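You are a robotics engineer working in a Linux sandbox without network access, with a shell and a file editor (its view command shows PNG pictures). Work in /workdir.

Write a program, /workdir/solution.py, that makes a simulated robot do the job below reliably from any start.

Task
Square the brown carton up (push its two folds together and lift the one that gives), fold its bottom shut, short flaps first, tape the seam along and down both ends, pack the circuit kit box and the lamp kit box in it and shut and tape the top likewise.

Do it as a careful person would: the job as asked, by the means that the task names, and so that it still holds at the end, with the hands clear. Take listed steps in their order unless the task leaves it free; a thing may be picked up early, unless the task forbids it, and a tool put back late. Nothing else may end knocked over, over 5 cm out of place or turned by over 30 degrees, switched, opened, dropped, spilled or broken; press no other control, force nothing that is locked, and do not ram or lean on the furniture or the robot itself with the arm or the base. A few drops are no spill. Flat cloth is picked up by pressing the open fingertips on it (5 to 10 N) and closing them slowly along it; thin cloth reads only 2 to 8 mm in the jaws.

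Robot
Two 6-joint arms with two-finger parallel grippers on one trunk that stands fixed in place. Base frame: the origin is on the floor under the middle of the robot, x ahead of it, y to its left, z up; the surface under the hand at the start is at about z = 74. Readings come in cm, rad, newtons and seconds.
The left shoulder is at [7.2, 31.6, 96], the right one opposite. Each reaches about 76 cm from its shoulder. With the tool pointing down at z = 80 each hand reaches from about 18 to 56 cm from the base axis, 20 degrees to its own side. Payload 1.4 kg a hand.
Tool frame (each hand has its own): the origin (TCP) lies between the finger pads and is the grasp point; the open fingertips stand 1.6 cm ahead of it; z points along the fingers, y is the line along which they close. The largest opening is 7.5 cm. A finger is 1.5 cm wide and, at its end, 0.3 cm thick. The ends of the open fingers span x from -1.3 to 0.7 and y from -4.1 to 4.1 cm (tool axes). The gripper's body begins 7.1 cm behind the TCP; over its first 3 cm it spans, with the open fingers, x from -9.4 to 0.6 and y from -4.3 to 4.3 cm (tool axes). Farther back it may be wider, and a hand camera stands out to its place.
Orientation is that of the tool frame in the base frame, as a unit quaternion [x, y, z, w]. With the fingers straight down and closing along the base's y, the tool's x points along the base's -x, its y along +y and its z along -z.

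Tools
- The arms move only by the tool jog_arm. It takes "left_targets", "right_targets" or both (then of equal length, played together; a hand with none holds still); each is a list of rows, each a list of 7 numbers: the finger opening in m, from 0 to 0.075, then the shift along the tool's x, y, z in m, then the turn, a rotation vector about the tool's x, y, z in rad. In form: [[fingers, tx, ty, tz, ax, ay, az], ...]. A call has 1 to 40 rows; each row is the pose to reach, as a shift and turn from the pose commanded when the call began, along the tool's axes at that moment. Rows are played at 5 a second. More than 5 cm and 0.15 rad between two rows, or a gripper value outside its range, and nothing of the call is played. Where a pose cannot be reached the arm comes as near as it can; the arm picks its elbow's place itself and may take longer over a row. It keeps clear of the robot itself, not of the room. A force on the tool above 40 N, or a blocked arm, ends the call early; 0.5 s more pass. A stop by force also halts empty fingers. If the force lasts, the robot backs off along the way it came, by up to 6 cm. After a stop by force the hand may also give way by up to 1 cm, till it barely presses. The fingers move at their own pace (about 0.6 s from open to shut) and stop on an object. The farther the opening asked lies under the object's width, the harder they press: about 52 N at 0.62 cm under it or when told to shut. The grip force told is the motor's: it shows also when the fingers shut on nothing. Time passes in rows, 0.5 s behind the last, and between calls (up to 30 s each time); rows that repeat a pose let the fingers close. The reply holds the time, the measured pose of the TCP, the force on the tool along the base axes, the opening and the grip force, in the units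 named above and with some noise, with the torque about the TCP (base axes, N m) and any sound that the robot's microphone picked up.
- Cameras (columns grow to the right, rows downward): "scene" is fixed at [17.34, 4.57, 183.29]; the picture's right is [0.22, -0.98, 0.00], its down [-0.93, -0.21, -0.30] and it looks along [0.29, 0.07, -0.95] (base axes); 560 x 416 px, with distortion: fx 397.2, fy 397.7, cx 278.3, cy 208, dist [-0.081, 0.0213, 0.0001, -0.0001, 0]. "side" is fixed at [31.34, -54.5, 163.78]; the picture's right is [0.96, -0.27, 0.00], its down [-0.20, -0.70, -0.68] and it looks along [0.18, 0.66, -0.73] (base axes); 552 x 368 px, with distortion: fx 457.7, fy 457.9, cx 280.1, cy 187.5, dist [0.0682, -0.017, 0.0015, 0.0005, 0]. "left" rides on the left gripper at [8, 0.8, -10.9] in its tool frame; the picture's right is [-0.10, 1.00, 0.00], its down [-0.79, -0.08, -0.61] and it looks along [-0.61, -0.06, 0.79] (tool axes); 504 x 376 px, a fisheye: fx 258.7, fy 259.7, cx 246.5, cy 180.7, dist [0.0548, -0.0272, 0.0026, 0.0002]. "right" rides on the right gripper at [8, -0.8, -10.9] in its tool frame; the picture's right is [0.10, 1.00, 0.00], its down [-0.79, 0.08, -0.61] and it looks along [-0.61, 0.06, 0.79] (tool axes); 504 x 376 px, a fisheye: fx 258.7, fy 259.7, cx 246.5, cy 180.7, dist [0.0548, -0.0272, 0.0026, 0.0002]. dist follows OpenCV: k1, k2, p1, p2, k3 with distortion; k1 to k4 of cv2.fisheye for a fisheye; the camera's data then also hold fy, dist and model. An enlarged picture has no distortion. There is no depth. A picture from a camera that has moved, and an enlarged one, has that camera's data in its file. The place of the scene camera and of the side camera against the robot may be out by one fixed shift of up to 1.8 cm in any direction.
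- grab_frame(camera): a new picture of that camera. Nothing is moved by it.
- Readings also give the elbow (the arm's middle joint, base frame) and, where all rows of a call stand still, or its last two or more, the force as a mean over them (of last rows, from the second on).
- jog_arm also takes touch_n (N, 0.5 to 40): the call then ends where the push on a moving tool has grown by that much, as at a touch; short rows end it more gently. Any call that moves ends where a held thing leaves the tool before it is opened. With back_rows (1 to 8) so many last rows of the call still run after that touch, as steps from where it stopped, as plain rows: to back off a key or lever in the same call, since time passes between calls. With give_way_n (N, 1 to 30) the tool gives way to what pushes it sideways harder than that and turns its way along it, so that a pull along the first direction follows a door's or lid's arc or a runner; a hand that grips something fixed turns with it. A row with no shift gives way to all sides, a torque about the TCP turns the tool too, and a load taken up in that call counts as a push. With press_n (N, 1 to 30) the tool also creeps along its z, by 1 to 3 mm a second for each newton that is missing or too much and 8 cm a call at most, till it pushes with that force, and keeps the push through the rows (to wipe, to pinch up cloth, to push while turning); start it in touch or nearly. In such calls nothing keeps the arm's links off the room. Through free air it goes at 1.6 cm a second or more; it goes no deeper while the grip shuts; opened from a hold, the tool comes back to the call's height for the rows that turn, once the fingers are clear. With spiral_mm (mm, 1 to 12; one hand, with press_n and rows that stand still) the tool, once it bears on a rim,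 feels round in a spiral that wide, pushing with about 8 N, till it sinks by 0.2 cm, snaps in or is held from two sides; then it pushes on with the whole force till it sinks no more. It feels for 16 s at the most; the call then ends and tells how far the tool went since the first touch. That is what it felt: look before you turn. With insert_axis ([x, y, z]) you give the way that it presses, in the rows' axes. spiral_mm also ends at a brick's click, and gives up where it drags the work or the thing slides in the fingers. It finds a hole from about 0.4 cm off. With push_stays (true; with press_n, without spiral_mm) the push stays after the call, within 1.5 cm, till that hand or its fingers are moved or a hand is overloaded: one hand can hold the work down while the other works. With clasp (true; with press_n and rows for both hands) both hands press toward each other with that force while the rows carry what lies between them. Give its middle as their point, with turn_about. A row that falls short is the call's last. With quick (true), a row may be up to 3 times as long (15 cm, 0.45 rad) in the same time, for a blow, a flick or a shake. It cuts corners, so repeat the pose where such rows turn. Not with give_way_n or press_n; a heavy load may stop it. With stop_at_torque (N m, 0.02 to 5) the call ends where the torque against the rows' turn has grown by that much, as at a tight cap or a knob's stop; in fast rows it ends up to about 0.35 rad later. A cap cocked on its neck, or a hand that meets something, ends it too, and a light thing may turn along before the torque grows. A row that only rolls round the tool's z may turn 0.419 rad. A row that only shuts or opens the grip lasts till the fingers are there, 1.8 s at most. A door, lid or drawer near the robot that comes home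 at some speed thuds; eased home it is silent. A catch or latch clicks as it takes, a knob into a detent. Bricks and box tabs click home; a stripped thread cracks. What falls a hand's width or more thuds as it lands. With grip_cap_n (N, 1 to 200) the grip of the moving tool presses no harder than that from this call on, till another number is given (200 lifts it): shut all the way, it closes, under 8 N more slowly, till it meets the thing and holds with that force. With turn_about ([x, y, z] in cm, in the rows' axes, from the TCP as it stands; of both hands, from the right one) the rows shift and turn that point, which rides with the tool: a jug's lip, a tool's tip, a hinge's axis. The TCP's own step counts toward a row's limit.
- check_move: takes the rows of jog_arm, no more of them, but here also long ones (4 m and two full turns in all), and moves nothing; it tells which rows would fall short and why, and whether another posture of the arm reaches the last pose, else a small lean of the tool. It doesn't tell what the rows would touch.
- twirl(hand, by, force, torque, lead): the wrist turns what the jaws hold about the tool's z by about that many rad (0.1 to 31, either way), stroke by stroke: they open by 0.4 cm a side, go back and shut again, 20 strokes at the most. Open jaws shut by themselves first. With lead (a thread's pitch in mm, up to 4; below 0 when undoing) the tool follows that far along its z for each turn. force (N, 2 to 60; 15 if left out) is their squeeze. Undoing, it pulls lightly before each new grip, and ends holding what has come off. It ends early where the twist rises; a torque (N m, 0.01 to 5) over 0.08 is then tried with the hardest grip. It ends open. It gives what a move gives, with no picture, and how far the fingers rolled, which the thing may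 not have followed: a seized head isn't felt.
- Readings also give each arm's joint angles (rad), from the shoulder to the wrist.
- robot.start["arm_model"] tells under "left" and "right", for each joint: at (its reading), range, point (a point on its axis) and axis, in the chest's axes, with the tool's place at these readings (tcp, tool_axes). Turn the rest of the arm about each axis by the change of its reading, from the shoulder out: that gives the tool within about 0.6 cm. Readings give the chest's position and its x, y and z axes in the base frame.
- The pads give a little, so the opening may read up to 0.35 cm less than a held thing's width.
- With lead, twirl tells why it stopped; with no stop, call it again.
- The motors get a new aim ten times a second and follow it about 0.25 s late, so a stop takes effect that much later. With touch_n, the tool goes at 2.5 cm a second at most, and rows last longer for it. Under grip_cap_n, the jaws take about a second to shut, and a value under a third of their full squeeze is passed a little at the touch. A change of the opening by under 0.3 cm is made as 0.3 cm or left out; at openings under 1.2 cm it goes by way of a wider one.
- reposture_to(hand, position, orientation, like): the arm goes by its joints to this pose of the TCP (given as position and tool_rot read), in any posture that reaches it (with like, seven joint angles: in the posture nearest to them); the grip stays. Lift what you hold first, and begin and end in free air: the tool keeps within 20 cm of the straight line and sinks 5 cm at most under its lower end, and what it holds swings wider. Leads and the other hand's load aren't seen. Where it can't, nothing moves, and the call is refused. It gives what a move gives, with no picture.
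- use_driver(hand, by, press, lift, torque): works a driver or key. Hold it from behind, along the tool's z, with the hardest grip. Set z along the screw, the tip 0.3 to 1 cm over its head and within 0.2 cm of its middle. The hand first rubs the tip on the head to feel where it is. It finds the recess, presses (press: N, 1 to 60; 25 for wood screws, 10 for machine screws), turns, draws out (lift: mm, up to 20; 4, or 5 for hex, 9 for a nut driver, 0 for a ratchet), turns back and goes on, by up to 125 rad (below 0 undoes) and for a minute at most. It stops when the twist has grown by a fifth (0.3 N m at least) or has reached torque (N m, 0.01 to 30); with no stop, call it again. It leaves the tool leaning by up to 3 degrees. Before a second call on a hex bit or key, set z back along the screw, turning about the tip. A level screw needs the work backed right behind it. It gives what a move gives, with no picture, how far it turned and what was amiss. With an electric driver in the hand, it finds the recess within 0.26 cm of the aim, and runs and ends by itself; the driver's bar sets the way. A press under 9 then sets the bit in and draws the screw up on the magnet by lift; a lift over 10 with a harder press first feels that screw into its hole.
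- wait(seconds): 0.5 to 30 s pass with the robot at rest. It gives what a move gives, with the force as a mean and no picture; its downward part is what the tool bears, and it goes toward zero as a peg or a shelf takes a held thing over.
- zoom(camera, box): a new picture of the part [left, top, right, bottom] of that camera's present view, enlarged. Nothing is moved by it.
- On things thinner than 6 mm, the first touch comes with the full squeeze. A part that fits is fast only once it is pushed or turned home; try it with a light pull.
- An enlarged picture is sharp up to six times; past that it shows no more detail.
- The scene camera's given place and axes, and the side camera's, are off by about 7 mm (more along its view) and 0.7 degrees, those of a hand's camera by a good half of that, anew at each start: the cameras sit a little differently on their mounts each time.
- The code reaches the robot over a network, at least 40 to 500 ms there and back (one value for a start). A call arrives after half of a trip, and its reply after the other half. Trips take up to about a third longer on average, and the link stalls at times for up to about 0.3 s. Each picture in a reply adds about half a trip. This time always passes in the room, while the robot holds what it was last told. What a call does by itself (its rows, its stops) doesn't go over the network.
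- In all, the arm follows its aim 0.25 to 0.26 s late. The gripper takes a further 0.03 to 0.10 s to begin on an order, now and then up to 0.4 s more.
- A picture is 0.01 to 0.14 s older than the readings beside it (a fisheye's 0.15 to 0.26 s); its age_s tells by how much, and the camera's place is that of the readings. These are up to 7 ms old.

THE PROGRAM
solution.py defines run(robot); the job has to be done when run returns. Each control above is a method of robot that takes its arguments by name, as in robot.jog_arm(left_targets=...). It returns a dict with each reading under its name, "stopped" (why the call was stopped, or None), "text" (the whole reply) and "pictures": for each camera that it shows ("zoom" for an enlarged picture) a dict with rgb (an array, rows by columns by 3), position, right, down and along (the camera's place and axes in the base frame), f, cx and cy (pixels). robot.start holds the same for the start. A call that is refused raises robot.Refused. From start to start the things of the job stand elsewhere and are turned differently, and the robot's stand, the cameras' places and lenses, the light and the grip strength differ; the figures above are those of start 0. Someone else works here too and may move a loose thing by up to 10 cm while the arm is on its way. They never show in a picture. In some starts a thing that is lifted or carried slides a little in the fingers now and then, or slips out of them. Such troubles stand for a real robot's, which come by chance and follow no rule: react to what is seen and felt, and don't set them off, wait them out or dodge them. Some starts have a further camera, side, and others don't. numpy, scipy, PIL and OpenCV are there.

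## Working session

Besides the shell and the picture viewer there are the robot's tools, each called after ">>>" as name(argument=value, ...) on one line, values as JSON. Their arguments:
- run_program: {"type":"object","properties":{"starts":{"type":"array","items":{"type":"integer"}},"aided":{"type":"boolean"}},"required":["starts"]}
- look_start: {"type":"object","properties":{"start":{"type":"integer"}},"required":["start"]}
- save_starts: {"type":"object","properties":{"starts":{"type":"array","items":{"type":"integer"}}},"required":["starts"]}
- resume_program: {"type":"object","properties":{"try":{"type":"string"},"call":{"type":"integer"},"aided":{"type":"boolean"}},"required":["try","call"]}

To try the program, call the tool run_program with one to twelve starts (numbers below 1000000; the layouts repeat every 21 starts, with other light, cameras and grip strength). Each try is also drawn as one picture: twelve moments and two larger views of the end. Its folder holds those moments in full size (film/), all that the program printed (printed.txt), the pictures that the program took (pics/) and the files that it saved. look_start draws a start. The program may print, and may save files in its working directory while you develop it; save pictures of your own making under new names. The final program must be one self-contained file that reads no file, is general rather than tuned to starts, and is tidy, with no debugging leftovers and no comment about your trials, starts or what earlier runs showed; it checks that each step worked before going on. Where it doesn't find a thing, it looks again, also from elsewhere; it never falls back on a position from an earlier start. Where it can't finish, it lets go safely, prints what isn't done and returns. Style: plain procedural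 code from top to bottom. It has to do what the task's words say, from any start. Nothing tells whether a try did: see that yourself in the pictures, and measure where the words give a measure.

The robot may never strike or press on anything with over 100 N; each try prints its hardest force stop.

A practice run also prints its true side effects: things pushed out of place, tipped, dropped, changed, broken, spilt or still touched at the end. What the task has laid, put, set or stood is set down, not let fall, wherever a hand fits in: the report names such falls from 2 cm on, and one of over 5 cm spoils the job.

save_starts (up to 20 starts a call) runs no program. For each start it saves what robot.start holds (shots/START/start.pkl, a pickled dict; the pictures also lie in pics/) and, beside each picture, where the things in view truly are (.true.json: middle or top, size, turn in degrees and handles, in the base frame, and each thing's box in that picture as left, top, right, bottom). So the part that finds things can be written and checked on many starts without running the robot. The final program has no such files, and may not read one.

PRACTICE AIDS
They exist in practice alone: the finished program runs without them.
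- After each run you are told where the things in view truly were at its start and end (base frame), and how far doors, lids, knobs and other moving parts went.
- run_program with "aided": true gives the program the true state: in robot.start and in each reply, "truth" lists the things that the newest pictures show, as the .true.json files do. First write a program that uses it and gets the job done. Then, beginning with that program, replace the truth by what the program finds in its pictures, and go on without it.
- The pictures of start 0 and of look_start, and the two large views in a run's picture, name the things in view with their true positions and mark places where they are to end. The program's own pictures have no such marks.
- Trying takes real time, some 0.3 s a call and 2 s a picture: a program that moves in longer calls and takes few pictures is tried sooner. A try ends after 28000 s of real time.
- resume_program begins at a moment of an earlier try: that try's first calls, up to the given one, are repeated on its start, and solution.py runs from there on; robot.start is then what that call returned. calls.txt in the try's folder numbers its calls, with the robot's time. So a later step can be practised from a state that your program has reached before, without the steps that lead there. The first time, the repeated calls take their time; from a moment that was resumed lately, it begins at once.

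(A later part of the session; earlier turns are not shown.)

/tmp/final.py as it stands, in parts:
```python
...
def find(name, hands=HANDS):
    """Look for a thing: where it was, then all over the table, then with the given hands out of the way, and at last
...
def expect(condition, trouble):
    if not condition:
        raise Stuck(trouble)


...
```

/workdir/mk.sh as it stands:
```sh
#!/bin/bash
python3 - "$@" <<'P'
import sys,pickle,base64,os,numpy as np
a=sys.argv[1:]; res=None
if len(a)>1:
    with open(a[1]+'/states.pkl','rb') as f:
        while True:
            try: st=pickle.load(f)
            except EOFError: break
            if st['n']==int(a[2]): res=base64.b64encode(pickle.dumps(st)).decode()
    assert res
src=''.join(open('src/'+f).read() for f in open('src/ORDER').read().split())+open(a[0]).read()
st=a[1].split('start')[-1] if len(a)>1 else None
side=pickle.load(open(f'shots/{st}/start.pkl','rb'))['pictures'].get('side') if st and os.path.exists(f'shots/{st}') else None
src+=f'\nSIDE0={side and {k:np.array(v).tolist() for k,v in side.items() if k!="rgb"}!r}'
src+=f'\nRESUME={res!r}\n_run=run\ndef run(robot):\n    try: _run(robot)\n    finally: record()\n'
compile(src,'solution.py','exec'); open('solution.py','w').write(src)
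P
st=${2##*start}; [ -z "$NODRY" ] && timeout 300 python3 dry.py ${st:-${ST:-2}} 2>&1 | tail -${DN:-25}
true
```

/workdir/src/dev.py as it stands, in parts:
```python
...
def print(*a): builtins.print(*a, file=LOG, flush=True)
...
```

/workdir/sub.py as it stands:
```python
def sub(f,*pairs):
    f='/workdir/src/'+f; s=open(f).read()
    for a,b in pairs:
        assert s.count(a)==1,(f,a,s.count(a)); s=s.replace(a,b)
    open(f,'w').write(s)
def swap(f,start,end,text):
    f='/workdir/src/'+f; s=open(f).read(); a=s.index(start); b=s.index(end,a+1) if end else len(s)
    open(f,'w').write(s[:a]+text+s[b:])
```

```bash
cd /workdir && sed -n '1,/^# -* moving$/p' /tmp/final.py | tail -n +12; cat final.py | head -40
```

```text
from scipy.optimize import minimize
from scipy.spatial.transform import Rotation


# All lengths are in cm. Poses are 4 x 4 matrices in the base frame.
HANDS = ("left", "right")
UP = np.array([0.0, 0.0, 1.0])
TABLE = 74.0
BASE = {"left": np.array([6.0, 30.0, 96.0]), "right": np.array([6.0, -30.0, 96.0])}
WRIST = np.array([-4.4, 0.0, -16.63])
TOOL0 = np.array([[0.0, 0, 1], [0, 1, 0], [-1, 0, 0]])
LOW = np.array([-2.57, -1.53, 0.33, -1.53, -1.53, -2.05])
HIGH = np.array([2.57, 2.05, 3.045, 1.53, 1.53, 2.05])
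STIFF = np.array([250.0, 350.0, 350.0, 17.0, 15.0, 15.0])
FLEX = np.radians([0.0, 0.04, 0.035, 0.3, 0.2, 2.5])


# ---------------------------------------------------------------- geometry

def unit(v):
    return np.asarray(v, float) / np.linalg.norm(v)


def spin(axis, rad):
    c, s = np.cos(rad), np.sin(rad)
    return np.array([[[1, 0, 0], [0, c, -s], [0, s, c]], [[c, 0, s], [0, 1, 0], [-s, 0, c]], [[c, -s, 0], [s, c, 0], [0, 0, 1]]]["xyz".index(axis)])


def rot(axis, deg):
    return spin(axis, np.radians(deg))


def frame(p, R=np.eye(3)):
    T = np.eye(4)
    T[:3, :3], T[:3, 3] = R, p
    return T


def twist(v):
    """The pose of a shift and a rotation vector."""
    return frame(v[:3], cv2.Rodrigues(np.array(v[3:6], float))[0])


def turn_of(R):
    return Rotation.from_matrix(R[:3, :3]).as_rotvec()


def at(T, p):
    return np.asarray(p, float) @ T[:3, :3].T + T[:3, 3]


def inv(T):
    return frame(-T[:3, 3] @ T[:3, :3], T[:3, :3].T)


def blend(A, B, s):
    R = A[:3, :3] @ cv2.Rodrigues(s * turn_of(inv(A) @ B))[0]
    return frame(A[:3, 3] + s * (B[:3, 3] - A[:3, 3]), R)


def apart(A, B):
    cosine = (np.trace(A[:3, :3].T @ B[:3, :3]) - 1) / 2
    return np.linalg.norm(A[:3, 3] - B[:3, 3]), np.arccos(np.clip(cosine, -1, 1))


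def tool(heading, down, roll=0.0):
    """Fingers along a compass heading and pitched down; at roll 0 the jaws are level and the camera is underneath."""
    return rot("z", heading) @ rot("y", down) @ rot("x", roll) @ TOOL0


def tip(point, R, spot=(-0.3, 0.0, 1.6)):
    """The tool pose that puts a spot of the tool (the fingertips if none is named) at a point."""
    return frame(np.asarray(point, float) - R @ spot, R)


# ---------------------------------------------------------------- arm model

def chain(hand, q):
    """Points on the six joint axes, the axes and the tool pose, for joint angles q."""
    R1 = spin("z", q[0])
    R2 = R1 @ spin("y", q[1])
    R3 = R2 @ spin("y", q[2] - np.pi / 2)
    R4 = R3 @ spin("y", q[3])
    R5 = R4 @ spin("z", q[4])
    R = R5 @ spin("x", q[5]) @ TOOL0
    shoulder = BASE[hand] + 2 * R1[:, 0]
    elbow = shoulder + 26.4 * R2[:, 2]
    cuff = elbow + R3 @ [24.5, 0, 6]
    wrist = cuff + 7.4 * R4[:, 0]
    points = np.array([BASE[hand], shoulder, elbow, cuff, wrist, wrist])
    axes = np.array([UP, R1[:, 1], R1[:, 1], R1[:, 1], R4[:, 2], R5[:, 0]])
    return points, axes, frame(wrist - R @ WRIST, R)


def joints(hand, T):
    """Joint angles for a tool pose, and the reach to spare."""
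    w = at(T, WRIST) - BASE[hand]
    a1 = np.arctan2(w[1], w[0])
    M = spin("z", -a1) @ T[:3, :3] @ TOOL0.T
    a5 = np.arcsin(np.clip(M[1, 0], -1, 1))
    pitch = np.arctan2(-M[2, 0], M[0, 0])
    a6 = np.arctan2(-M[1, 2], M[1, 1])
    r = np.hypot(w[0], w[1]) - 2.0 - 7.4 * np.cos(pitch)
    h = w[2] + 7.4 * np.sin(pitch)
    d = np.hypot(r, h)
    upper, fore = 26.4, np.hypot(24.5, 6.0)
    bend = np.arccos(np.clip((d * d - upper * upper - fore * fore) / (2 * upper * fore), -1, 1))
    a2 = np.arctan2(r, h) - np.arctan2(fore * np.sin(bend), upper + fore * np.cos(bend))
    a3 = bend + np.arctan2(6.0, 24.5)
    a4 = (pitch - (a2 + a3 - np.pi / 2) + np.pi) % (2 * np.pi) - np.pi
    return np.array([a1, a2, a3, a4, a5, a6]), upper + fore - d


def torques(points, axes, force, point):
    """Joint torques (N m) of a force (N) at a point."""
    return np.einsum("ij,ij->i", axes, np.cross(point - points, force)) / 100


def droop(hand, q):
    """How far the arm's own weight bends each joint behind its reading."""
    P, A, T = chain(hand, q)
    masses = [((P[1] + P[2]) / 2, 1.2), ((P[2] + P[3]) / 2, 1.0), ((P[3] + P[4]) / 2, 0.45), (P[4] + 3 * A[5], 0.4), (at(T, [-4, 0, -9]), 0.7)]
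    return FLEX * sum(torques(P, A, -9.8 * kg * UP, p) * (np.arange(6) <= link + 1) for link, (p, kg) in enumerate(masses))


ARM = {hand: {"zero": np.zeros(6), "stand": np.eye(4), "load": (0.0, np.zeros(3))} for hand in HANDS}


def true_pose(hand, q):
    """Where the tool is when the joints read q."""
    return ARM[hand]["stand"] @ chain(hand, q + ARM[hand]["zero"] + droop(hand, q))[2]


def reading_for(hand, T):
    """What the joints read when the tool is at T, and the reach to spare."""
    q, spare = joints(hand, inv(ARM[hand]["stand"]) @ T)
    q = q - ARM[hand]["zero"]
    return q - droop(hand, q), spare


def margin(hand, T):
    """Room to the nearest joint limit in degrees; a centimetre of spare reach counts as 5."""
    q, spare = joints(hand, inv(ARM[hand]["stand"]) @ T)
    q = q - ARM[hand]["zero"]
    return min(np.degrees(min((q - LOW).min(), (HIGH - q).min())), 5 * spare)


def swing(hand, A, B, n=8):
    """Poses from A to B with the joints turning evenly."""
    a, b = reading_for(hand, A)[0], reading_for(hand, B)[0]
    return [true_pose(hand, a + s * (b - a)) for s in np.linspace(0, 1, n + 1)[1:-1]] + [B]


def aside(hand, T, deg):
    """A pose swung about the arm's first joint."""
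    return frame(BASE[hand], rot("z", deg)) @ frame(-BASE[hand]) @ T


def balls(hand, T, gap):
    """The hand, its camera and the forearm as rows of x, y, z and radius."""
    finger = [(-0.3, 1.0, 0.6), (-0.6, -0.5, 0.8), (-0.3, -2.5, 0.9), (-2.2, -2.5, 0.9), (-0.5, -5, 1.1), (-3, -5, 1.1),
              (-5, -5.5, 1.1), (-8.3, -7.3, 1.1), (-4.4, -7.3, 1.1), (-0.5, -7.3, 1.1)]
    side = 0.8 if hand == "left" else -0.8
    B = [[x, s * (gap / 2 + r - 0.4), z, r] for s in (-1, 1) for x, z, r in finger]
    B += [[x, y, -8.8, 1.5] for x in (-8, -4.4, -0.8) for y in (-2.9, 0, 2.9)]
    B += [[-4.4, 0, z, 3.2] for z in (-12, -16, -19.5)]
    B = np.array(B + [[2, side, -11.3, 0.7], [5, side, -11.3, 0.7], [8.6, side, -11.4, 1.7]])
    B[:, :3] = at(T, B[:, :3])
    P, A, _ = chain(hand, joints(hand, T)[0])
    arm = [[*(P[4] + 6 * A[4]), 3.5], [*P[3], 4.0]] + [[*(P[3] + s * (P[2] - P[3])), 3.8] for s in (0.25, 0.5, 0.75, 1)]
    return np.vstack([B, arm])


def gap_to(B, box, half):
    """Distance from each ball to a box with that pose and those half sizes."""
    q = np.abs(at(inv(box), B[:, :3])) - half
    return np.linalg.norm(np.maximum(q, 0), axis=1) + np.minimum(q.max(1), 0) - B[:, 3]


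def hand_gap(left, right, left_gap=0.0, right_gap=0.0):
    A, B = balls("left", left, left_gap), balls("right", right, right_gap)
    return (np.linalg.norm(A[:, None, :3] - B[None, :, :3], axis=2) - A[:, None, 3] - B[None, :, 3]).min()


BEAM = (frame([3, 0, 85]), np.array([13.5, 44, 4.5]))


def from_beam(hand, T):
    return gap_to(balls(hand, T, 5), *BEAM).min()


def clear(hand, T, gap, boxes=()):
    """Room between a hand and the table, its own upper arm, the robot's beam and the given boxes."""
    B = balls(hand, T, gap)
    behind = (B[:, :3] - T[:3, 3]) @ T[:3, 2] < -4
    shoulder, elbow = chain(hand, joints(hand, T)[0])[0][1:3]
    bone, rel = unit(elbow - shoulder), B[:35, :3] - shoulder
    own = np.linalg.norm(rel - np.outer(np.clip(rel @ bone, 0, 26), bone), axis=1) - B[:35, 3] - 4
    return min([(B[behind, 2] - B[behind, 3] - TABLE).min(), own.min()] + [gap_to(B, *box).min() for box in [BEAM, *boxes]])


def ease(hand, poses, gap=0.0, boxes=(), least=-np.inf):
    """How easily a hand takes some poses, up to 12: its joints' margin, with each centimetre of room counted as 5.
    The count is given up once it falls under the least that matters."""
    worst = 12.0
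    for T in poses:
        worst = min(worst, margin(hand, T)) if worst > least else worst
    for T in poses:
        worst = min(worst, 5 * clear(hand, T, gap, boxes)) if worst > least else worst
    return worst


def choose(options, score):
    """The best of some (cost, option) pairs, by score(option, least) less the cost, and its score."""
    best = (-np.inf, None, -np.inf)
    for cost, option in sorted(options, key=lambda pair: pair[0]):
        if 12 - cost <= best[0] + 0.01:
            break
        value = score(option, best[0] + cost)
        if value - cost > best[0] + 0.001:
            best = (value - cost, option, value)
    return best[1:]


# ---------------------------------------------------------------- moving
import re,ast,sys
out=sys.argv[1] if len(sys.argv)>1 else 'solution.py'
src=open('src/head.txt').read()+''.join(open('src/'+f).read() for f in open('src/ORDER').read().split() if f!='dev.py')
src='\n'.join(l for l in src.split('\n') if not l.rstrip().endswith('#D'))
src=src.replace('(span() > 33 or DRY)','span() > 33').replace(' or DRY','').replace(' and not DRY','')
src=re.sub(r'\n{4,}','\n\n\n',src)
src=re.sub(r'\n\n\n+(    +\S)',r'\n\n\1',src)
src=re.sub(r'(""")\n\n(    (?!def)\S)',r'\1\n\2',src)
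tree=ast.parse(src)
import builtins,collections
names=collections.Counter(n.id for n in ast.walk(tree) if isinstance(n,ast.Name) and isinstance(n.ctx,ast.Load))
top=set()
for n in tree.body:
    if isinstance(n,(ast.FunctionDef,ast.ClassDef)): top.add(n.name)
    elif isinstance(n,ast.Assign): top|={t.id for t in n.targets}
    elif isinstance(n,(ast.Import,ast.ImportFrom)): top|={a.asname or a.name for a in n.names}
print('unused:',[t for t in top if not names[t] and t!='run'])
import symtable
def walk(t):
    for s in t.get_symbols():
        if s.is_global() and s.is_referenced() and s.get_name() not in top and not hasattr(builtins,s.get_name()): print('UNDEFINED',t.get_name(),s.get_name())
        if t.get_type()=='function' and s.is_local() and not s.is_referenced() and not s.is_free() and s.get_name() not in ('_','.0') and not any(s.get_name() in [c.get_name() for c in ch.get_symbols()] for ch in t.get_children()): print('unused local',t.get_name(),s.get_name())
    for c in t.get_children(): walk(c)
walk(symtable.symtable(src,'s','exec'))
dup=[k for k,v in collections.Counter(n.name for n in tree.body if isinstance(n,ast.FunctionDef)).items() if v>1]; print('duplicates:',dup)
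print('prints:',[l.strip()[:80] for l in src.split('\n') if 'print(' in l]); print('lines',src.count('\n'),'longest',max(map(len,src.split('\n'))))
open(out,'w').write(src.rstrip()+'\n')
```

```bash
cd /workdir && ls && cat src/steps.py && grep -n "def see_flaps" -A60 src/fold.py
```

```text
all.sh
ba1.py
ba2.py
ba3.py
ba4.py
ba5.py
dry.py
dry_sum.sh
e101.py
e104.py
e106.py
e43.py
e44.py
e45.py
e46.py
e47.py
e48.py
e49.py
e50.py
e51.py
e52.py
e53.py
e54.py
e60.py
e61.py
e62.py
e63.py
e64.py
ev.sh
final.py
hall.pkl
hall.py
handles.pkl
hfit.py
last.sh
lay.py
lay2.py
lay3.py
layouts.pkl
leans.py
lg.sh
map.py
mk.sh
mont.py
none.py
old
packs.py
pics
rect.py
runs
s1.py
sheet.py
shots
slips.py
slips2.py
slips3.py
solution.py
squeezes.py
src
start0
strips.py
sub.py
t1.py
t2.py
t3.py
tapes.py
tapes2.py
top.py
tr.py
v


# ---------------------------------------------------------------- the job

def unmoved():
    """Look whether the carton and the things round it are still where they were."""
    before, aims = PLACE["carton"], [arm["aim"] for arm in ARM.values()]
    strayed = take_stock()
    find("carton")
    parked = any(arm["aim"] is not aim for arm, aim in zip(ARM.values(), aims))
    return not strayed and not parked and (np.abs(PLACE["carton"] - before) < [1, 1, 4]).all()


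def square_up():
    flat, angle, heights = SHAPES["carton"], 0, itertools.cycle((0.9, 0.7, 1.1))
    tries = dict.fromkeys(KITS, 0)
    for _ in range(16):
        if angle:
            C = placed(*PLACE["carton"], 7.65) @ inv(LYING)
            make_room(place_of(C), tries)
            take_hold(C, angle)
        else:
            park(*HANDS)
            SHAPES["carton"] = flat
            take_stock()
            find("carton")
            place = squaring_place(tries)
            if not make_room(place, tries) or not unmoved():
                continue
            if np.abs(place - PLACE["carton"]).max() > 1 and not drag(place):
                continue
            C = find("carton")
            travel(left=backstop(C, -21, 3)[:2], right=cage(C, 20, 4, 10)[:2])
            if not unmoved():
                continue
            C = placed(*PLACE["carton"]) @ SLID
            if not open_up(C, next(heights)):
                continue
        lean_over(C, angle, 4)
        PLACE["carton"], SHAPES["carton"] = place_of(C @ LYING), tube(90)
        park(*HANDS)
        angle = wall_angle()
        if angle > 85:
            return
        if not angle:
            PLACE["carton"] = place_of(C)
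    raise Stuck("the carton did not open")


def fold_shut(farthest):
    take_stock()
    see_flaps(0, (0, 0))
    fold_short(farthest)
    pinch_corner(deck())
    expect(0.12 < ARM["right"]["gap"] < 0.8 or DRY, "the short flaps did not fold")
    take_stock(())
    swing_round(taping_place()[0] + [0.4, 0.4, -1.5])
    see_flaps(70, (27, 0))
    for _ in range(3):
        if fold_first():
            fold_second()
            if min(see_flaps(70, (46, 46))) > 25:
                return
        else:
            press_far_flap(farthest)
            see_flaps(70, (27, 0))
    raise Stuck("the long flaps did not fold")


def tape_shut():
    on_far_wall = False
    for _ in range(4):
        take_stock()
        line_up()
        try:
            take_gun()
            hold_shut()
            on_far_wall |= tape()
            put_back("right", STATE["home"])
        except Dropped:
            after_drop("right")
            move(left=raised("left", ARM["left"]["aim"], max(0, TABLE + STATE["top"] + 9 - ARM["left"]["aim"][2, 3])), step=1.5, fresh=True)
        if well_taped() and on_far_wall:
            return
    raise Stuck("the tape does not run all along the seam and down both ends")


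def fill():
    take_stock()
    turn_over()
    see_flaps(0, (0, 0))
    park("left")
    take_stock()
    pack()
    slide(folding_place()[0])


def stand_clear():
    """Set down whatever is held, let go of the carton and take the hands away."""
    for hand in ("right", "left", "right"):
        arm = ARM[hand]
        with contextlib.suppress(Stuck, STATE["robot"].Refused):
            if arm.get("held"):
                move(**{hand: raised(hand, arm["aim"], 10)}, step=1, fresh=True)
                put_back(hand)
            elif arm["grip"] < 2:
                move(**{hand: (arm["aim"], 2)}, hold=2)
            park(hand)


def run(robot):
    steps = [("find the things", calibrate), ("square the carton up", square_up), ("stand it bottom up", stand_up),
             ("fold the bottom shut", lambda: fold_shut(135)), ("tape the bottom", tape_shut), ("pack the kit boxes", fill),
             ("fold the top shut", lambda: fold_shut(118)), ("tape the top", tape_shut)]
    begin(robot)
    steps = steps[S.get("step", 0):] #D
    try:
        while steps:
            S["step"] = 8 - len(steps); print(f"==== [{S['n']}] {steps[0][0]}") #D
            steps[0][1]()
            steps.pop(0)
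    except Exception as trouble:
        print(f"Stopped: {trouble}. Not done: {', '.join(name for name, _ in steps)}.")
        import traceback; print(traceback.format_exc()) if not isinstance(trouble, Stuck) else None #D
        builtins.print(f"Stopped: {trouble}. Not done: {', '.join(name for name, _ in steps)}.") #D
        stand_clear()
27:def see_flaps(short, *guesses):
28-    """Look at the standing carton, whose long flaps should be near one of these pairs of angles; gives their angles."""
29-    set_carton(STATE["top"], short, *guesses[0])
30-    if DRY: return guesses[0] #D
31-    for _ in range(2):
32-        picture = look("scene", deck()[:3, 3] - 3 * UP, 26)
33-        fits = [fit([picture], lambda v: moved(standing(STATE["top"], short, *v[3:]), v[:3]), [*PLACE["carton"], *guess], [3, 3, 10] + [10 if any(guess) else 2] * 2)
34-                for guess in guesses]
35-        values, doubt, share = max(fits, key=lambda f: f[2])
36-        print("flaps", f1(values), f1(doubt, 2), round(share, 2)); parts() #D
37-        if share > 0.5 and (doubt[:3] < [0.3, 0.3, 1.5]).all():
38-            PLACE["carton"] = values[:3]
39-            set_carton(STATE["top"], short, *np.clip(values[3:], 0, 90))
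40-            break
41-        find("carton")
42-    return values[3:]
43-
44-
45-def on_arc(angle, radius, off):
46-    """How far inward and up from a flap's hinge a point is that lies so far out along the flap and off its outer face."""
47-    a = np.radians(angle)
48-    return radius * np.sin(a) - off * np.cos(a), radius * np.cos(a) + off * np.sin(a)
49-
50-
51-def on_short(W, hand, angle):
52-    """Shut fingertips on a short flap: aslant at first, so that they do not slip and let the walls skew, then along the seam."""
53-    inward, up = on_arc(angle, 5.2, 0.4)
54-    slant = np.clip((85 - angle) / 40, 0, 1)
55-    R = tool(20 + 38 * slant, 46) if hand == "left" else tool(180 - 58 * slant, 60 - 14 * slant)
56-    return W @ tip([SIGN[hand] * (11 - inward), 0, up - 0.2], R, (0.3, 0, 1.6)), 0
57-
58-
59-def in_corner(W, s, h, roll, opening, off):
60-    """The right hand with one fingertip in the corner between the short flap and the first long flap, the other outside."""
61-    return W @ tip([s, 7.45 - off, h], rot("x", roll) @ tool(180, 60), (0.6, opening / 2 + 0.15, 1.6)), opening
62-
63-
64-def on_wall(W, out, h=-1.5):
65-    """The open left fingertips by the wall under the second long flap."""
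66-    return W @ tip([3, -7.7 - out, h], tool(90, 25), (-1.0, 0, 1.6)), 7
67-
68-
69-def astride(W, angle, press=None, side=0.0):
70-    """The right hand with one fingertip on the first long flap and the other outside its wall."""
71-    inward, up = on_arc(angle, 5.3, 0.3)
72-    spot, a = np.array([0.6, 3.15, 1.6]), np.radians(angle)
73-    force = np.array([0, -np.cos(a), -np.sin(a)]) * (max(0, angle - 25) / 8 if press is None else press) + [0, -side, 0]
74-    return W @ tip([3, 7.6 - inward, up + 0.2], rot("x", -18) @ tool(180, 55), spot), 5.9, W[:3, :3] @ force, spot
75-
76-
77-def poke(W, angle):
78-    """The left fingertips on the second long flap."""
79-    inward, up = on_arc(angle, 6 - angle / 150, 0.5)
80-    return W @ tip([3, inward - 7.6, up + 0.2], tool(109, 12 + 0.35 * max(angle, 0))), 0
81-
82-
83-def across(W, h, opening, press=0.0, s=3.5):
84-    """The left fingertips on both sides of the seam."""
85-    return W @ tip([s, 0, h], tool(165, 35), (0.6, 0, 1.6)), opening, -press * UP
86-
87-
```

```bash
cd /workdir && grep -n "def stand_up" -A75 src/square.py; grep -n "def turn_over" -A75 src/pack.py; cat final.py
```

```text
213:def stand_up():
214-    """Take the lying carton by its uppermost bottom flap and stand it bottom up."""
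215-    take_stock()
216-    STATE["top"] = 17.8
217-    place, _ = folding_place(lambda place, least: ease("right", [placed(*place) @ UPENDED @ FLAP_PINCH @ frame([0, 0, back]) for back in (0, -5)], 3, [], least))
218-    C = placed(*PLACE["carton"], 7.65)
219-    P = C @ FIRST_PINCH
220-    back = frame(0.8 * UP - 6 * C[:3, 1]) @ P
221-    travel(right=(back, 4))
222-    move(right=P, step=1.5, hold=1, learn=HANDS)
223-    show("at flap", "r") #D
224-    move(right=[(frame(2 * UP) @ P, 1.5), (frame(6 * UP) @ P, 0)], step=0.8, hold=2)
225-    show("pinch", "r"); snap() #D
226-    expect(0.12 < ARM["right"]["gap"] < 0.8 or DRY, "the flap was not caught")
227-    A, B = ARM["right"]["aim"] @ inv(FLAP_PINCH), placed(*place) @ UPENDED
228-    move(right=[frame((4 * np.sin(np.pi * s) ** 0.5 + 1.5 * s) * UP) @ blend(A, B, s) @ FLAP_PINCH for s in np.linspace(0.05, 0.999, 12)], hold=1, fresh=True)
229-    settle("right", rounds=2)
230-    show("turned", "r"); snap() #D
231-    move(right=B @ FLAP_PINCH, step=0.5, hold=1)
232-    move(right=(B @ FLAP_PINCH, 3), hold=2)
233-    move(right=B @ FLAP_PINCH @ frame([0, 0, -9]))
234-    PLACE["carton"] = np.array(place, float)
235-    set_carton(17.8, 0, 0, 0)
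26:def turn_over():
27-    """Lift the carton between two fingertips under its middle, so that it swings over, and lay it on its bottom."""
28-    W = placed(*PLACE["carton"])
29-    close_in(W, -2.2, 9.6, 62)
30-    for s, height in ((-1.5, 12), (-1.5, 15), (-3, 18.5), (-11, 18.5), (-7, 15.5), (-3.5, 13), (-1, 10.5), (0, 8.8)):
31-        move(**clasp(W, s, height, 62, 0, 12), step=0.6, hold=1)
32-        if S.get("truth") and not DRY: b = S["truth"]["brown carton back wall"]; print(S["n"], "turn", f1(at(inv(W), cframe()[0])), f1(b["axis"], 2), *(f1(at(inv(W) @ ARM[h]["pose"], [-.3, 0, 1.6])) for h in HANDS)) #D
33-    move(**clasp(W, 0, 8.4, 62, 0, 12), step=0.6)
34-    back_out(W, 0, 8.4, 62)
35-    set_carton(10.7, 0, 0, 0)
36-
37-
38-def line_up():
39-    """Slide the carton back to a good place for taping, if it has drifted from there."""
40-    now = gun_pitch()[1]
41-    if now > 3.5:
42-        return
43-    place, best = taping_place()
44-    A, B = placed(*PLACE["carton"]), placed(*place)
45-    spot, reach = choose([(cost, (0, STATE["top"] - depth, 35)) for cost, depth in ((0, 4), (4, 2.5))],
46-                         lambda spot, _: min(ease(hand, [clasp(W, *spot, 4)[hand][0] for W in (A, B)], 0, obstacles("carton")) for hand in HANDS))
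47-    print("line up", f1(PLACE["carton"]), "margin", round(now), round(reach)) #D
48-    if best > now + 2 and reach > 0:
49-        close_in(A, *spot)
50-        for s in np.linspace(0, 1, 3 + int(np.dot(apart(A, B), [1, 15]) / 4))[1:]:
51-            move(**clasp(blend(A, B, s), *spot, 0, 12), step=0.6, hold=1)
52-        settle(*HANDS, rounds=2)
53-        back_out(B, *spot)
54-        PLACE["carton"] = place
55-        park(*HANDS)
56-        see_flaps(90, (90, 90), (46, 46))
57-
58-
59-def on_flap(W, side, pitch, h=3.5):
60-    """The right hand astride an upright long flap."""
61-    return W @ tip([4, 7.55 * side, h], tool(180, pitch))
62-
63-
64-def slide(place):
65-    """Pinch an upright long flap and slide the carton to a place."""
66-    A, B = deck(), deck(place)
67-    if sum(apart(A, B)) < 0.1:
68-        return
69-    grips = [(abs(pitch - 60) / 15, (side, pitch)) for side in (-1, 1) for pitch in (45, 60, 75)]
70-    grip, _ = choose(grips, lambda g, least: ease("right", [on_flap(W, *g, h) for W in (A, B) for h in (3.5, 9)], 4, [], least))
71-    print("slide", grip, "margin", round(_)) #D
72-    travel(right=(on_flap(A, *grip, 10), 4.5))
73-    move(right=on_flap(A, *grip), step=1.5, hold=1, learn=["right"])
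74-    move(right=(on_flap(A, *grip), 0), hold=3)
75-    move(right=[on_flap(blend(A, B, s), *grip, 3.8) for s in np.linspace(0, 1, 7)[1:]], step=2, turn=0.08, hold=1)
76-    settle("right", rounds=2)
77-    move(right=[on_flap(B, *grip), (on_flap(B, *grip), 3)], hold=2)
78-    move(right=on_flap(B, *grip, 10), step=1.5)
79-    PLACE["carton"] = np.array(place, float)
80-    park("right")
81-
82-
83-# ---------------------------------------------------------------- packing
84-
85-PITCHES = (88, 78, 68)
86-
87-
88-def in_carton(C, hand, pitch, across, height, tilt=0.0):
89-    """A hand that reaches into the open carton with its whole length inside the flaps."""
90-    k = SIGN[hand]
91-    return C @ frame([-k * (0.45 + 0.16 * (90 - pitch)), across, height + 4.3], rot("x", tilt) @ tool(90 + 90 * k, pitch))
92-
93-
94-def way_in(C, hand, pitch, side):
95-    """From over the flaps down to the floor of the carton, on one side of it."""
96-    lower = ((0.5, 12, 10), (0.5, 7, 3), (1.5, 3, 5), (3.6, 0.6, 10)) if side > 0 else ((-1, 12, 5), (-2.6, 8, -4), (-2.8, 4, -7), (-2.8, 0.5, -7))
97-    return [in_carton(C, hand, pitch, *way) for way in ((2, 19.7, 24), *lower)]
98-
99-
100-def packing_ease(C, hand, pitch, least=-np.inf):
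101-    return ease(hand, [way_in(C, hand, pitch, side)[i] for i, side in ((0, 1), (1, -1), (2, -1))], 5, [], least)
import re,ast,sys
out=sys.argv[1] if len(sys.argv)>1 else 'solution.py'
src=open('src/head.txt').read()+''.join(open('src/'+f).read() for f in open('src/ORDER').read().split() if f!='dev.py')
src='\n'.join(l for l in src.split('\n') if not l.rstrip().endswith('#D'))
src=src.replace('(span() > 33 or DRY)','span() > 33').replace(' or DRY','').replace(' and not DRY','')
src=re.sub(r'\n{4,}','\n\n\n',src)
src=re.sub(r'\n\n\n+(    +\S)',r'\n\n\1',src)
src=re.sub(r'(""")\n\n(    (?!def)\S)',r'\1\n\2',src)
tree=ast.parse(src)
import builtins,collections
names=collections.Counter(n.id for n in ast.walk(tree) if isinstance(n,ast.Name) and isinstance(n.ctx,ast.Load))
top=set()
for n in tree.body:
    if isinstance(n,(ast.FunctionDef,ast.ClassDef)): top.add(n.name)
    elif isinstance(n,ast.Assign): top|={t.id for t in n.targets}
    elif isinstance(n,(ast.Import,ast.ImportFrom)): top|={a.asname or a.name for a in n.names}
print('unused:',[t for t in top if not names[t] and t!='run'])
import symtable
def walk(t):
    for s in t.get_symbols():
        if s.is_global() and s.is_referenced() and s.get_name() not in top and not hasattr(builtins,s.get_name()): print('UNDEFINED',t.get_name(),s.get_name())
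        if t.get_type()=='function' and s.is_local() and not s.is_referenced() and not s.is_free() and s.get_name() not in ('_','.0') and not any(s.get_name() in [c.get_name() for c in ch.get_symbols()] for ch in t.get_children()): print('unused local',t.get_name(),s.get_name())
    for c in t.get_children(): walk(c)
walk(symtable.symtable(src,'s','exec'))
dup=[k for k,v in collections.Counter(n.name for n in tree.body if isinstance(n,ast.FunctionDef)).items() if v>1]; print('duplicates:',dup)
print('prints:',[l.strip()[:80] for l in src.split('\n') if 'print(' in l]); print('lines',src.count('\n'),'longest',max(map(len,src.split('\n'))))
open(out,'w').write(src.rstrip()+'\n')
```

```bash
cd /workdir && python3 - <<'E'
import glob,re,os
rows=[]
for d in sorted(glob.glob('runs/1[01][0-9]_start*')):
    n=int(d.split('/')[1][:3])
    if n<107: continue
    f=d+'/log.txt'
    if not os.path.exists(f): continue
    L=open(f).read().split('\n')
    step=''
    for i,l in enumerate(L):
        if l.startswith('===='): step=l
        if l.startswith('flaps') or ' flaps [' in l:
            m=re.findall(r'\[([^\]]*)\]',l)
            try:
                share=float(l.split()[-1]); doubt=[float(x) for x in m[-1].replace(',',' ').split()]
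            except Exception as e: continue
            ok=share>0.5 and doubt[0]<0.3 and doubt[1]<0.3 and doubt[2]<1.5
            rows.append((d,step,l,ok,share))
print(len(rows),sum(not r[3] for r in rows))
for r in rows:
    if not r[3]: print(r[0],r[1],r[2][:150])
import numpy as np
print(np.percentile([r[4] for r in rows],[0,1,5,50]))
E
grep -n "^def find" -A48 src/sight.py src/kits.py | head -120
```

```text
0 0
src/sight.py:348:def find(name, hands=HANDS):
src/sight.py-349-    """Look for a thing: where it was, then all over the table, then with the given hands out of the way, and at last
src/sight.py-350-    from several places through their cameras."""
src/sight.py-351-    shape, yaws = SHAPES[name], np.arange(-180, 180 if name == "tape gun" else 0, 6)
src/sight.py-352-    last = PLACE.get(name)
src/sight.py-353-    for stage in range(4 if hands else 2):
src/sight.py-354-        if stage == 0 and last is not None:
src/sight.py-355-            place = locate([look_at(name)], shape, last)
src/sight.py-356-        else:
src/sight.py-357-            pictures = []
src/sight.py-358-            if stage == 3:
src/sight.py-359-                for view in LOOKOUTS:
src/sight.py-360-                    travel(**{hand: (mirrored(hand, *view), 0) for hand in hands})
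src/sight.py-361-                    pictures += [look(camera) for camera in ("scene", *hands) if camera in TINT]
src/sight.py-362-            if stage >= 2:
src/sight.py-363-                park(*hands)
src/sight.py-364-            guesses = search(pictures + [look()], shape, yaws)
src/sight.py-365-            place = locate(pictures + [look_at(name, guesses[0])], shape, *guesses)
src/sight.py-366-        if place is not None:
src/sight.py-367-            if name != "tape gun":
src/sight.py-368-                place[2] += 180 * np.round(((-90 if last is None else last[2]) - place[2]) / 180)
src/sight.py-369-            PLACE[name] = place
src/sight.py-370-            return placed(*place)
src/sight.py-371-    raise Stuck(f"the {name} is not to be seen")
src/sight.py-372-
src/sight.py-373-
src/sight.py-374-def shown_beside(picture, name):
src/sight.py-375-    """How much of a thing's colour a picture shows a little way off its place."""
src/sight.py-376-    colour, faces = next(iter(SHAPES[name].items()))
src/sight.py-377-    points = np.dstack([GRID, np.full(GRID.shape[:2], TABLE + faces[..., 2].max())])
src/sight.py-378-    shown = cv2.erode((sample(picture, colour, points) > 0.3).astype(np.uint8), np.ones((2, 2)))
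src/sight.py-379-    own = at(inv(placed(*PLACE[name])), points[shown > 0])
src/sight.py-380-    beside = np.maximum(faces.min((0, 1)) - own, own - faces.max((0, 1)))[:, :2].max(1)
src/sight.py-381-    return np.sum((beside > 3) & (beside < 13))
src/sight.py-382-
src/sight.py-383-
src/sight.py-384-def take_stock(hands=HANDS):
src/sight.py-385-    """Find again each loose thing of whose colour more shows beside its place than before; tell whether one has been moved."""
src/sight.py-386-    if DRY: return False #D
src/sight.py-387-    picture, before = look(), dict(PLACE)
src/sight.py-388-    for name in sorted(PLACE.keys() - {"carton"}):
src/sight.py-389-        if shown_beside(picture, name) > 20 + STATE["beside"].get(name, 0):
src/sight.py-390-            print(f"[{S['n']}] strayed", name, shown_beside(picture, name)) #D
src/sight.py-391-            with contextlib.suppress(Stuck):
src/sight.py-392-                find(name, hands)
src/sight.py-393-                STATE["beside"][name] = shown_beside(picture, name)
src/sight.py-394-    return any((np.abs(PLACE[name] - place) > [1.5, 1.5, 8]).any() for name, place in before.items())
src/sight.py-395-
src/sight.py-396-Traceback (most recent call last):
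  File "<stdin>", line 23, in <module>
    return _quantile_unchecked(
        a, q, axis, out, overwrite_input, method, keepdims, weights)
    return _ureduce(a,
                    func=_quantile_ureduce_func,
    ...<5 lines>...
                    overwrite_input=overwrite_input,
                    method=method)
    r = func(a, **kwargs)
    result = _quantile(arr,
                       quantiles=q,
    ...<2 lines>...
                       out=out,
                       weights=wgt)
    slices_having_nans = np.isnan(arr[-1, ...])
                                  ~~~^^^^^^^^^
IndexError: index -1 is out of bounds for axis 0 with size 0
```

```bash
cd /workdir && ls runs | tail -5; ls runs/112_start90; cat lg.sh; grep -rn "flaps" runs/112_start90/*.txt runs/112_start90/*/*.txt 2>/dev/null | head
```

```text
112_start92
112_start93
112_start94
112_start95
112_start96
calls.txt
film
film.png
log.txt
pics
printed.txt
solution.py
states.pkl
#!/bin/bash
# compact log: lg.sh run [from-regex] [to-regex]
f=runs/$1/log.txt
grep -vE "^\[[0-9]+\] +c |^\[[0-9]+\] (up|high|over|land|press|top|edge|corner|down|tilt|ready|held|B[0-9]+|start|A down|in|short) |  track|^[0-9]+ (near|touch|squeeze|lift|45|62|78|88|left|112|135|turn) " $f | cut -c1-${W:-150}
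runs/112_start90/log.txt:42:flaps 42.9,4.1,-94.6,0.3,0.1 0.12,0.09,0.64,1.23,1.99 0.97
runs/112_start90/log.txt:57:flaps 44.1,-9.7,-177.9,33.8,-1.3 0.07,0.07,0.48,1.89,1.18 1.0
runs/112_start90/log.txt:72:flaps 44.2,-9.8,-176.1,43.2,53.4 0.13,0.07,0.59,4.66,7.80 0.69
runs/112_start90/log.txt:146:flaps 44.3,-9.8,-176.0,46.4,51.9 0.22,0.07,0.70,6.70,7.65 0.76
runs/112_start90/log.txt:222:flaps 45.9,-10.1,-174.2,90.0,90.0 0.11,0.07,0.57,10.00,10.00 0.81
runs/112_start90/log.txt:236:flaps 47.4,-10.0,-169.7,0.2,-0.5 0.08,0.11,0.43,1.13,0.99 0.86
runs/112_start90/log.txt:240:flaps 45.2,1.8,-94.7,0.0,0.0 0.09,0.09,0.61,0.98,2.00 0.94
runs/112_start90/log.txt:259:flaps 46.0,1.4,-93.8,-0.4,0.0 0.08,0.10,0.52,0.95,2.00 0.85
runs/112_start90/log.txt:263:flaps 46.0,1.4,-93.8,-0.3,0.0 0.09,0.10,0.55,1.02,1.99 0.88
runs/112_start90/log.txt:283:flaps 45.9,1.3,-91.5,-0.3,0.0 0.08,0.10,0.55,0.98,2.00 0.78
```

```bash
cd /workdir && python3 - <<'E'
import glob,re,os
import numpy as np
rows=[]
for d in sorted(glob.glob('runs/1[01][0-9]_start*')):
    n=int(d.split('/')[1][:3])
    if n<107: continue
    f=d+'/log.txt'
    if not os.path.exists(f): continue
    L=open(f).read().split('\n')
    step=''
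    for i,l in enumerate(L):
        if l.startswith('===='): step=l
        if l.startswith('flaps '):
            p=l.split()
            share=float(p[-1]); doubt=[float(x) for x in p[2].split(',')]
            ok=share>0.5 and doubt[0]<0.3 and doubt[1]<0.3 and doubt[2]<1.5
            rows.append((d,step,l,ok,share,i))
print(len(rows),sum(not r[3] for r in rows))
for r in rows:
    if not r[3]: print(r[0],r[5],r[1],r[2][:150])
print(np.percentile([r[4] for r in rows],[0,1,5,50]))
# those with upright flaps
up=[r for r in rows if abs(float(r[2].split()[1].split(',')[3]))<8 and abs(float(r[2].split()[1].split(',')[4]))<8]
print(len(up),np.percentile([r[4] for r in up],[0,1,5,50]))
E
grep -n "see_flaps" src/*.py; grep -n "^def expect" -A6 src/*.py
```

```text
696 2
runs/109_start53 143 ==== [149] tape the bottom flaps 43.6,-6.9,-169.3,45.0,46.0 0.77,0.20,1.52,9.53,10.00 0.21
runs/110_start67 311 ==== [346] tape the top flaps 45.6,-18.7,-183.0,90.0,90.0 3.00,3.00,10.00,10.00,10.00 0.0
[0.    0.709 0.8   0.94 ]
393 [0.67 0.78 0.83 0.94]
src/fold.py:27:def see_flaps(short, *guesses):
src/fold.py:142:    see_flaps(70, (22, 0))
src/pack.py:56:        see_flaps(90, (90, 90), (46, 46))
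src/pack.py:184:        see_flaps(0, (0, 0))
src/pack.py:203:            see_flaps(0, (0, 0))
src/steps.py:52:    see_flaps(0, (0, 0))
src/steps.py:58:    see_flaps(70, (27, 0))
src/steps.py:62:            if min(see_flaps(70, (46, 46))) > 25:
src/steps.py:66:            see_flaps(70, (27, 0))
src/steps.py:91:    see_flaps(0, (0, 0))
src/tape.py:283:    see_flaps(90, (90, 90), (46, 46))
src/kits.py:8:def expect(condition, trouble):
src/kits.py-9-    if not condition:
src/kits.py-10-        raise Stuck(trouble)
src/kits.py-11-
src/kits.py-12-
src/kits.py-13-def confirm(name, hand):
src/kits.py-14-    """Look at a thing from a hand that hovers over it; tell whether it is still where it was. If the hand hides too much
```

```bash
cd /workdir && python3 - <<'E'
exec(open('sub.py').read())
sub('fold.py',('''        find("carton")
    return values[3:]
''','''        find("carton")
    expect(short > 0 or share > 0.5, "the carton does not stand with its flaps up")
    return values[3:]
'''))
E
sed -n 27,45p src/fold.py; cat src/head.txt; NODRY=1 ./mk.sh none.py; cat dry_sum.sh; timeout 400 ./dry_sum.sh 3 2>&1 | tail -20
```

```text
def see_flaps(short, *guesses):
    """Look at the standing carton, whose long flaps should be near one of these pairs of angles; gives their angles."""
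    set_carton(STATE["top"], short, *guesses[0])
    if DRY: return guesses[0] #D
    for _ in range(2):
        picture = look("scene", deck()[:3, 3] - 3 * UP, 26)
        fits = [fit([picture], lambda v: moved(standing(STATE["top"], short, *v[3:]), v[:3]), [*PLACE["carton"], *guess], [3, 3, 10] + [10 if any(guess) else 2] * 2)
                for guess in guesses]
        values, doubt, share = max(fits, key=lambda f: f[2])
        print("flaps", f1(values), f1(doubt, 2), round(share, 2)); parts() #D
        if share > 0.5 and (doubt[:3] < [0.3, 0.3, 1.5]).all():
            PLACE["carton"] = values[:3]
            set_carton(STATE["top"], short, *np.clip(values[3:], 0, 90))
            break
        find("carton")
    expect(short > 0 or share > 0.5, "the carton does not stand with its flaps up")
    return values[3:]


"""Square a flat carton up, fold and tape its bottom, pack two kit boxes in it, and fold and tape its top.

The things are found by their colours and outlines in the scene camera and the hand cameras. The same pictures give the
errors of the arms' readings, so that all poses below are true ones. The steps of the job are at the end of the file.
"""
#!/bin/bash
W=1500 ./all.sh $@ > /tmp/all.txt 2>&1; python3 - <<'P'
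import re,os
for l in sorted(open('/tmp/all.txt'),key=lambda l:int(l.split()[1])):
    p=l.strip().split(' | ')
    print(' | '.join([p[0]]+[re.sub(r' skew 0| left| circuit| lamp','',x) for x in p[1:] if re.match(os.environ.get('R','sq|shift|!!|Stop|no shift|Trace'),x)]+[p[-1][:12]])[:int(os.environ.get('C',500))])
P
== 3 sq 47,2,-90 -> 47,2,-90 m9 | shift 50,35,173 -> 51,42,169 m17 h 2 p 85 | shift 49,28,2 -> 48,54,4 m13 h 10 p 85 | ok 279
```

```bash
cd /workdir && rm -rf old/src_113 && cp -r src old/src_113 && python3 final.py | tail -4; python3 -m py_compile solution.py && echo compiled; grep -nE "\bS\[|\bS\.|show\(|snap\(|f1\(|DRY|truth|open\(|pickle|builtins|#D|parts\(" solution.py | head; python3 -m pyflakes solution.py 2>/dev/null | head; sed -n 1,40p solution.py; cp solution.py old/final_113.py
```

```text
unused local lambda least
duplicates: []
prints: ['print(f"Stopped: {trouble}. Not done: {\', \'.join(name for name, _ in steps)}.")']
lines 2007 longest 181
compiled
"""Square a flat carton up, fold and tape its bottom, pack two kit boxes in it, and fold and tape its top.

The things are found by their colours and outlines in the scene camera and the hand cameras. The same pictures give the
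errors of the arms' readings, so that all poses below are true ones. The steps of the job are at the end of the file.
"""
import contextlib
import itertools
import re

import cv2
import numpy as np
from scipy.optimize import minimize
from scipy.spatial.transform import Rotation


# All lengths are in cm. Poses are 4 x 4 matrices in the base frame.
HANDS = ("left", "right")
UP = np.array([0.0, 0.0, 1.0])
TABLE = 74.0
BASE = {"left": np.array([6.0, 30.0, 96.0]), "right": np.array([6.0, -30.0, 96.0])}
WRIST = np.array([-4.4, 0.0, -16.63])
TOOL0 = np.array([[0.0, 0, 1], [0, 1, 0], [-1, 0, 0]])
LOW = np.array([-2.57, -1.53, 0.33, -1.53, -1.53, -2.05])
HIGH = np.array([2.57, 2.05, 3.045, 1.53, 1.53, 2.05])
STIFF = np.array([250.0, 350.0, 350.0, 17.0, 15.0, 15.0])
FLEX = np.radians([0.0, 0.04, 0.035, 0.3, 0.2, 2.5])


# ---------------------------------------------------------------- geometry

def unit(v):
    return np.asarray(v, float) / np.linalg.norm(v)


def spin(axis, rad):
    c, s = np.cos(rad), np.sin(rad)
    return np.array([[[1, 0, 0], [0, c, -s], [0, s, c]], [[c, 0, s], [0, 1, 0], [-s, 0, c]], [[c, -s, 0], [s, c, 0], [0, 0, 1]]]["xyz".index(axis)])


def rot(axis, deg):
```

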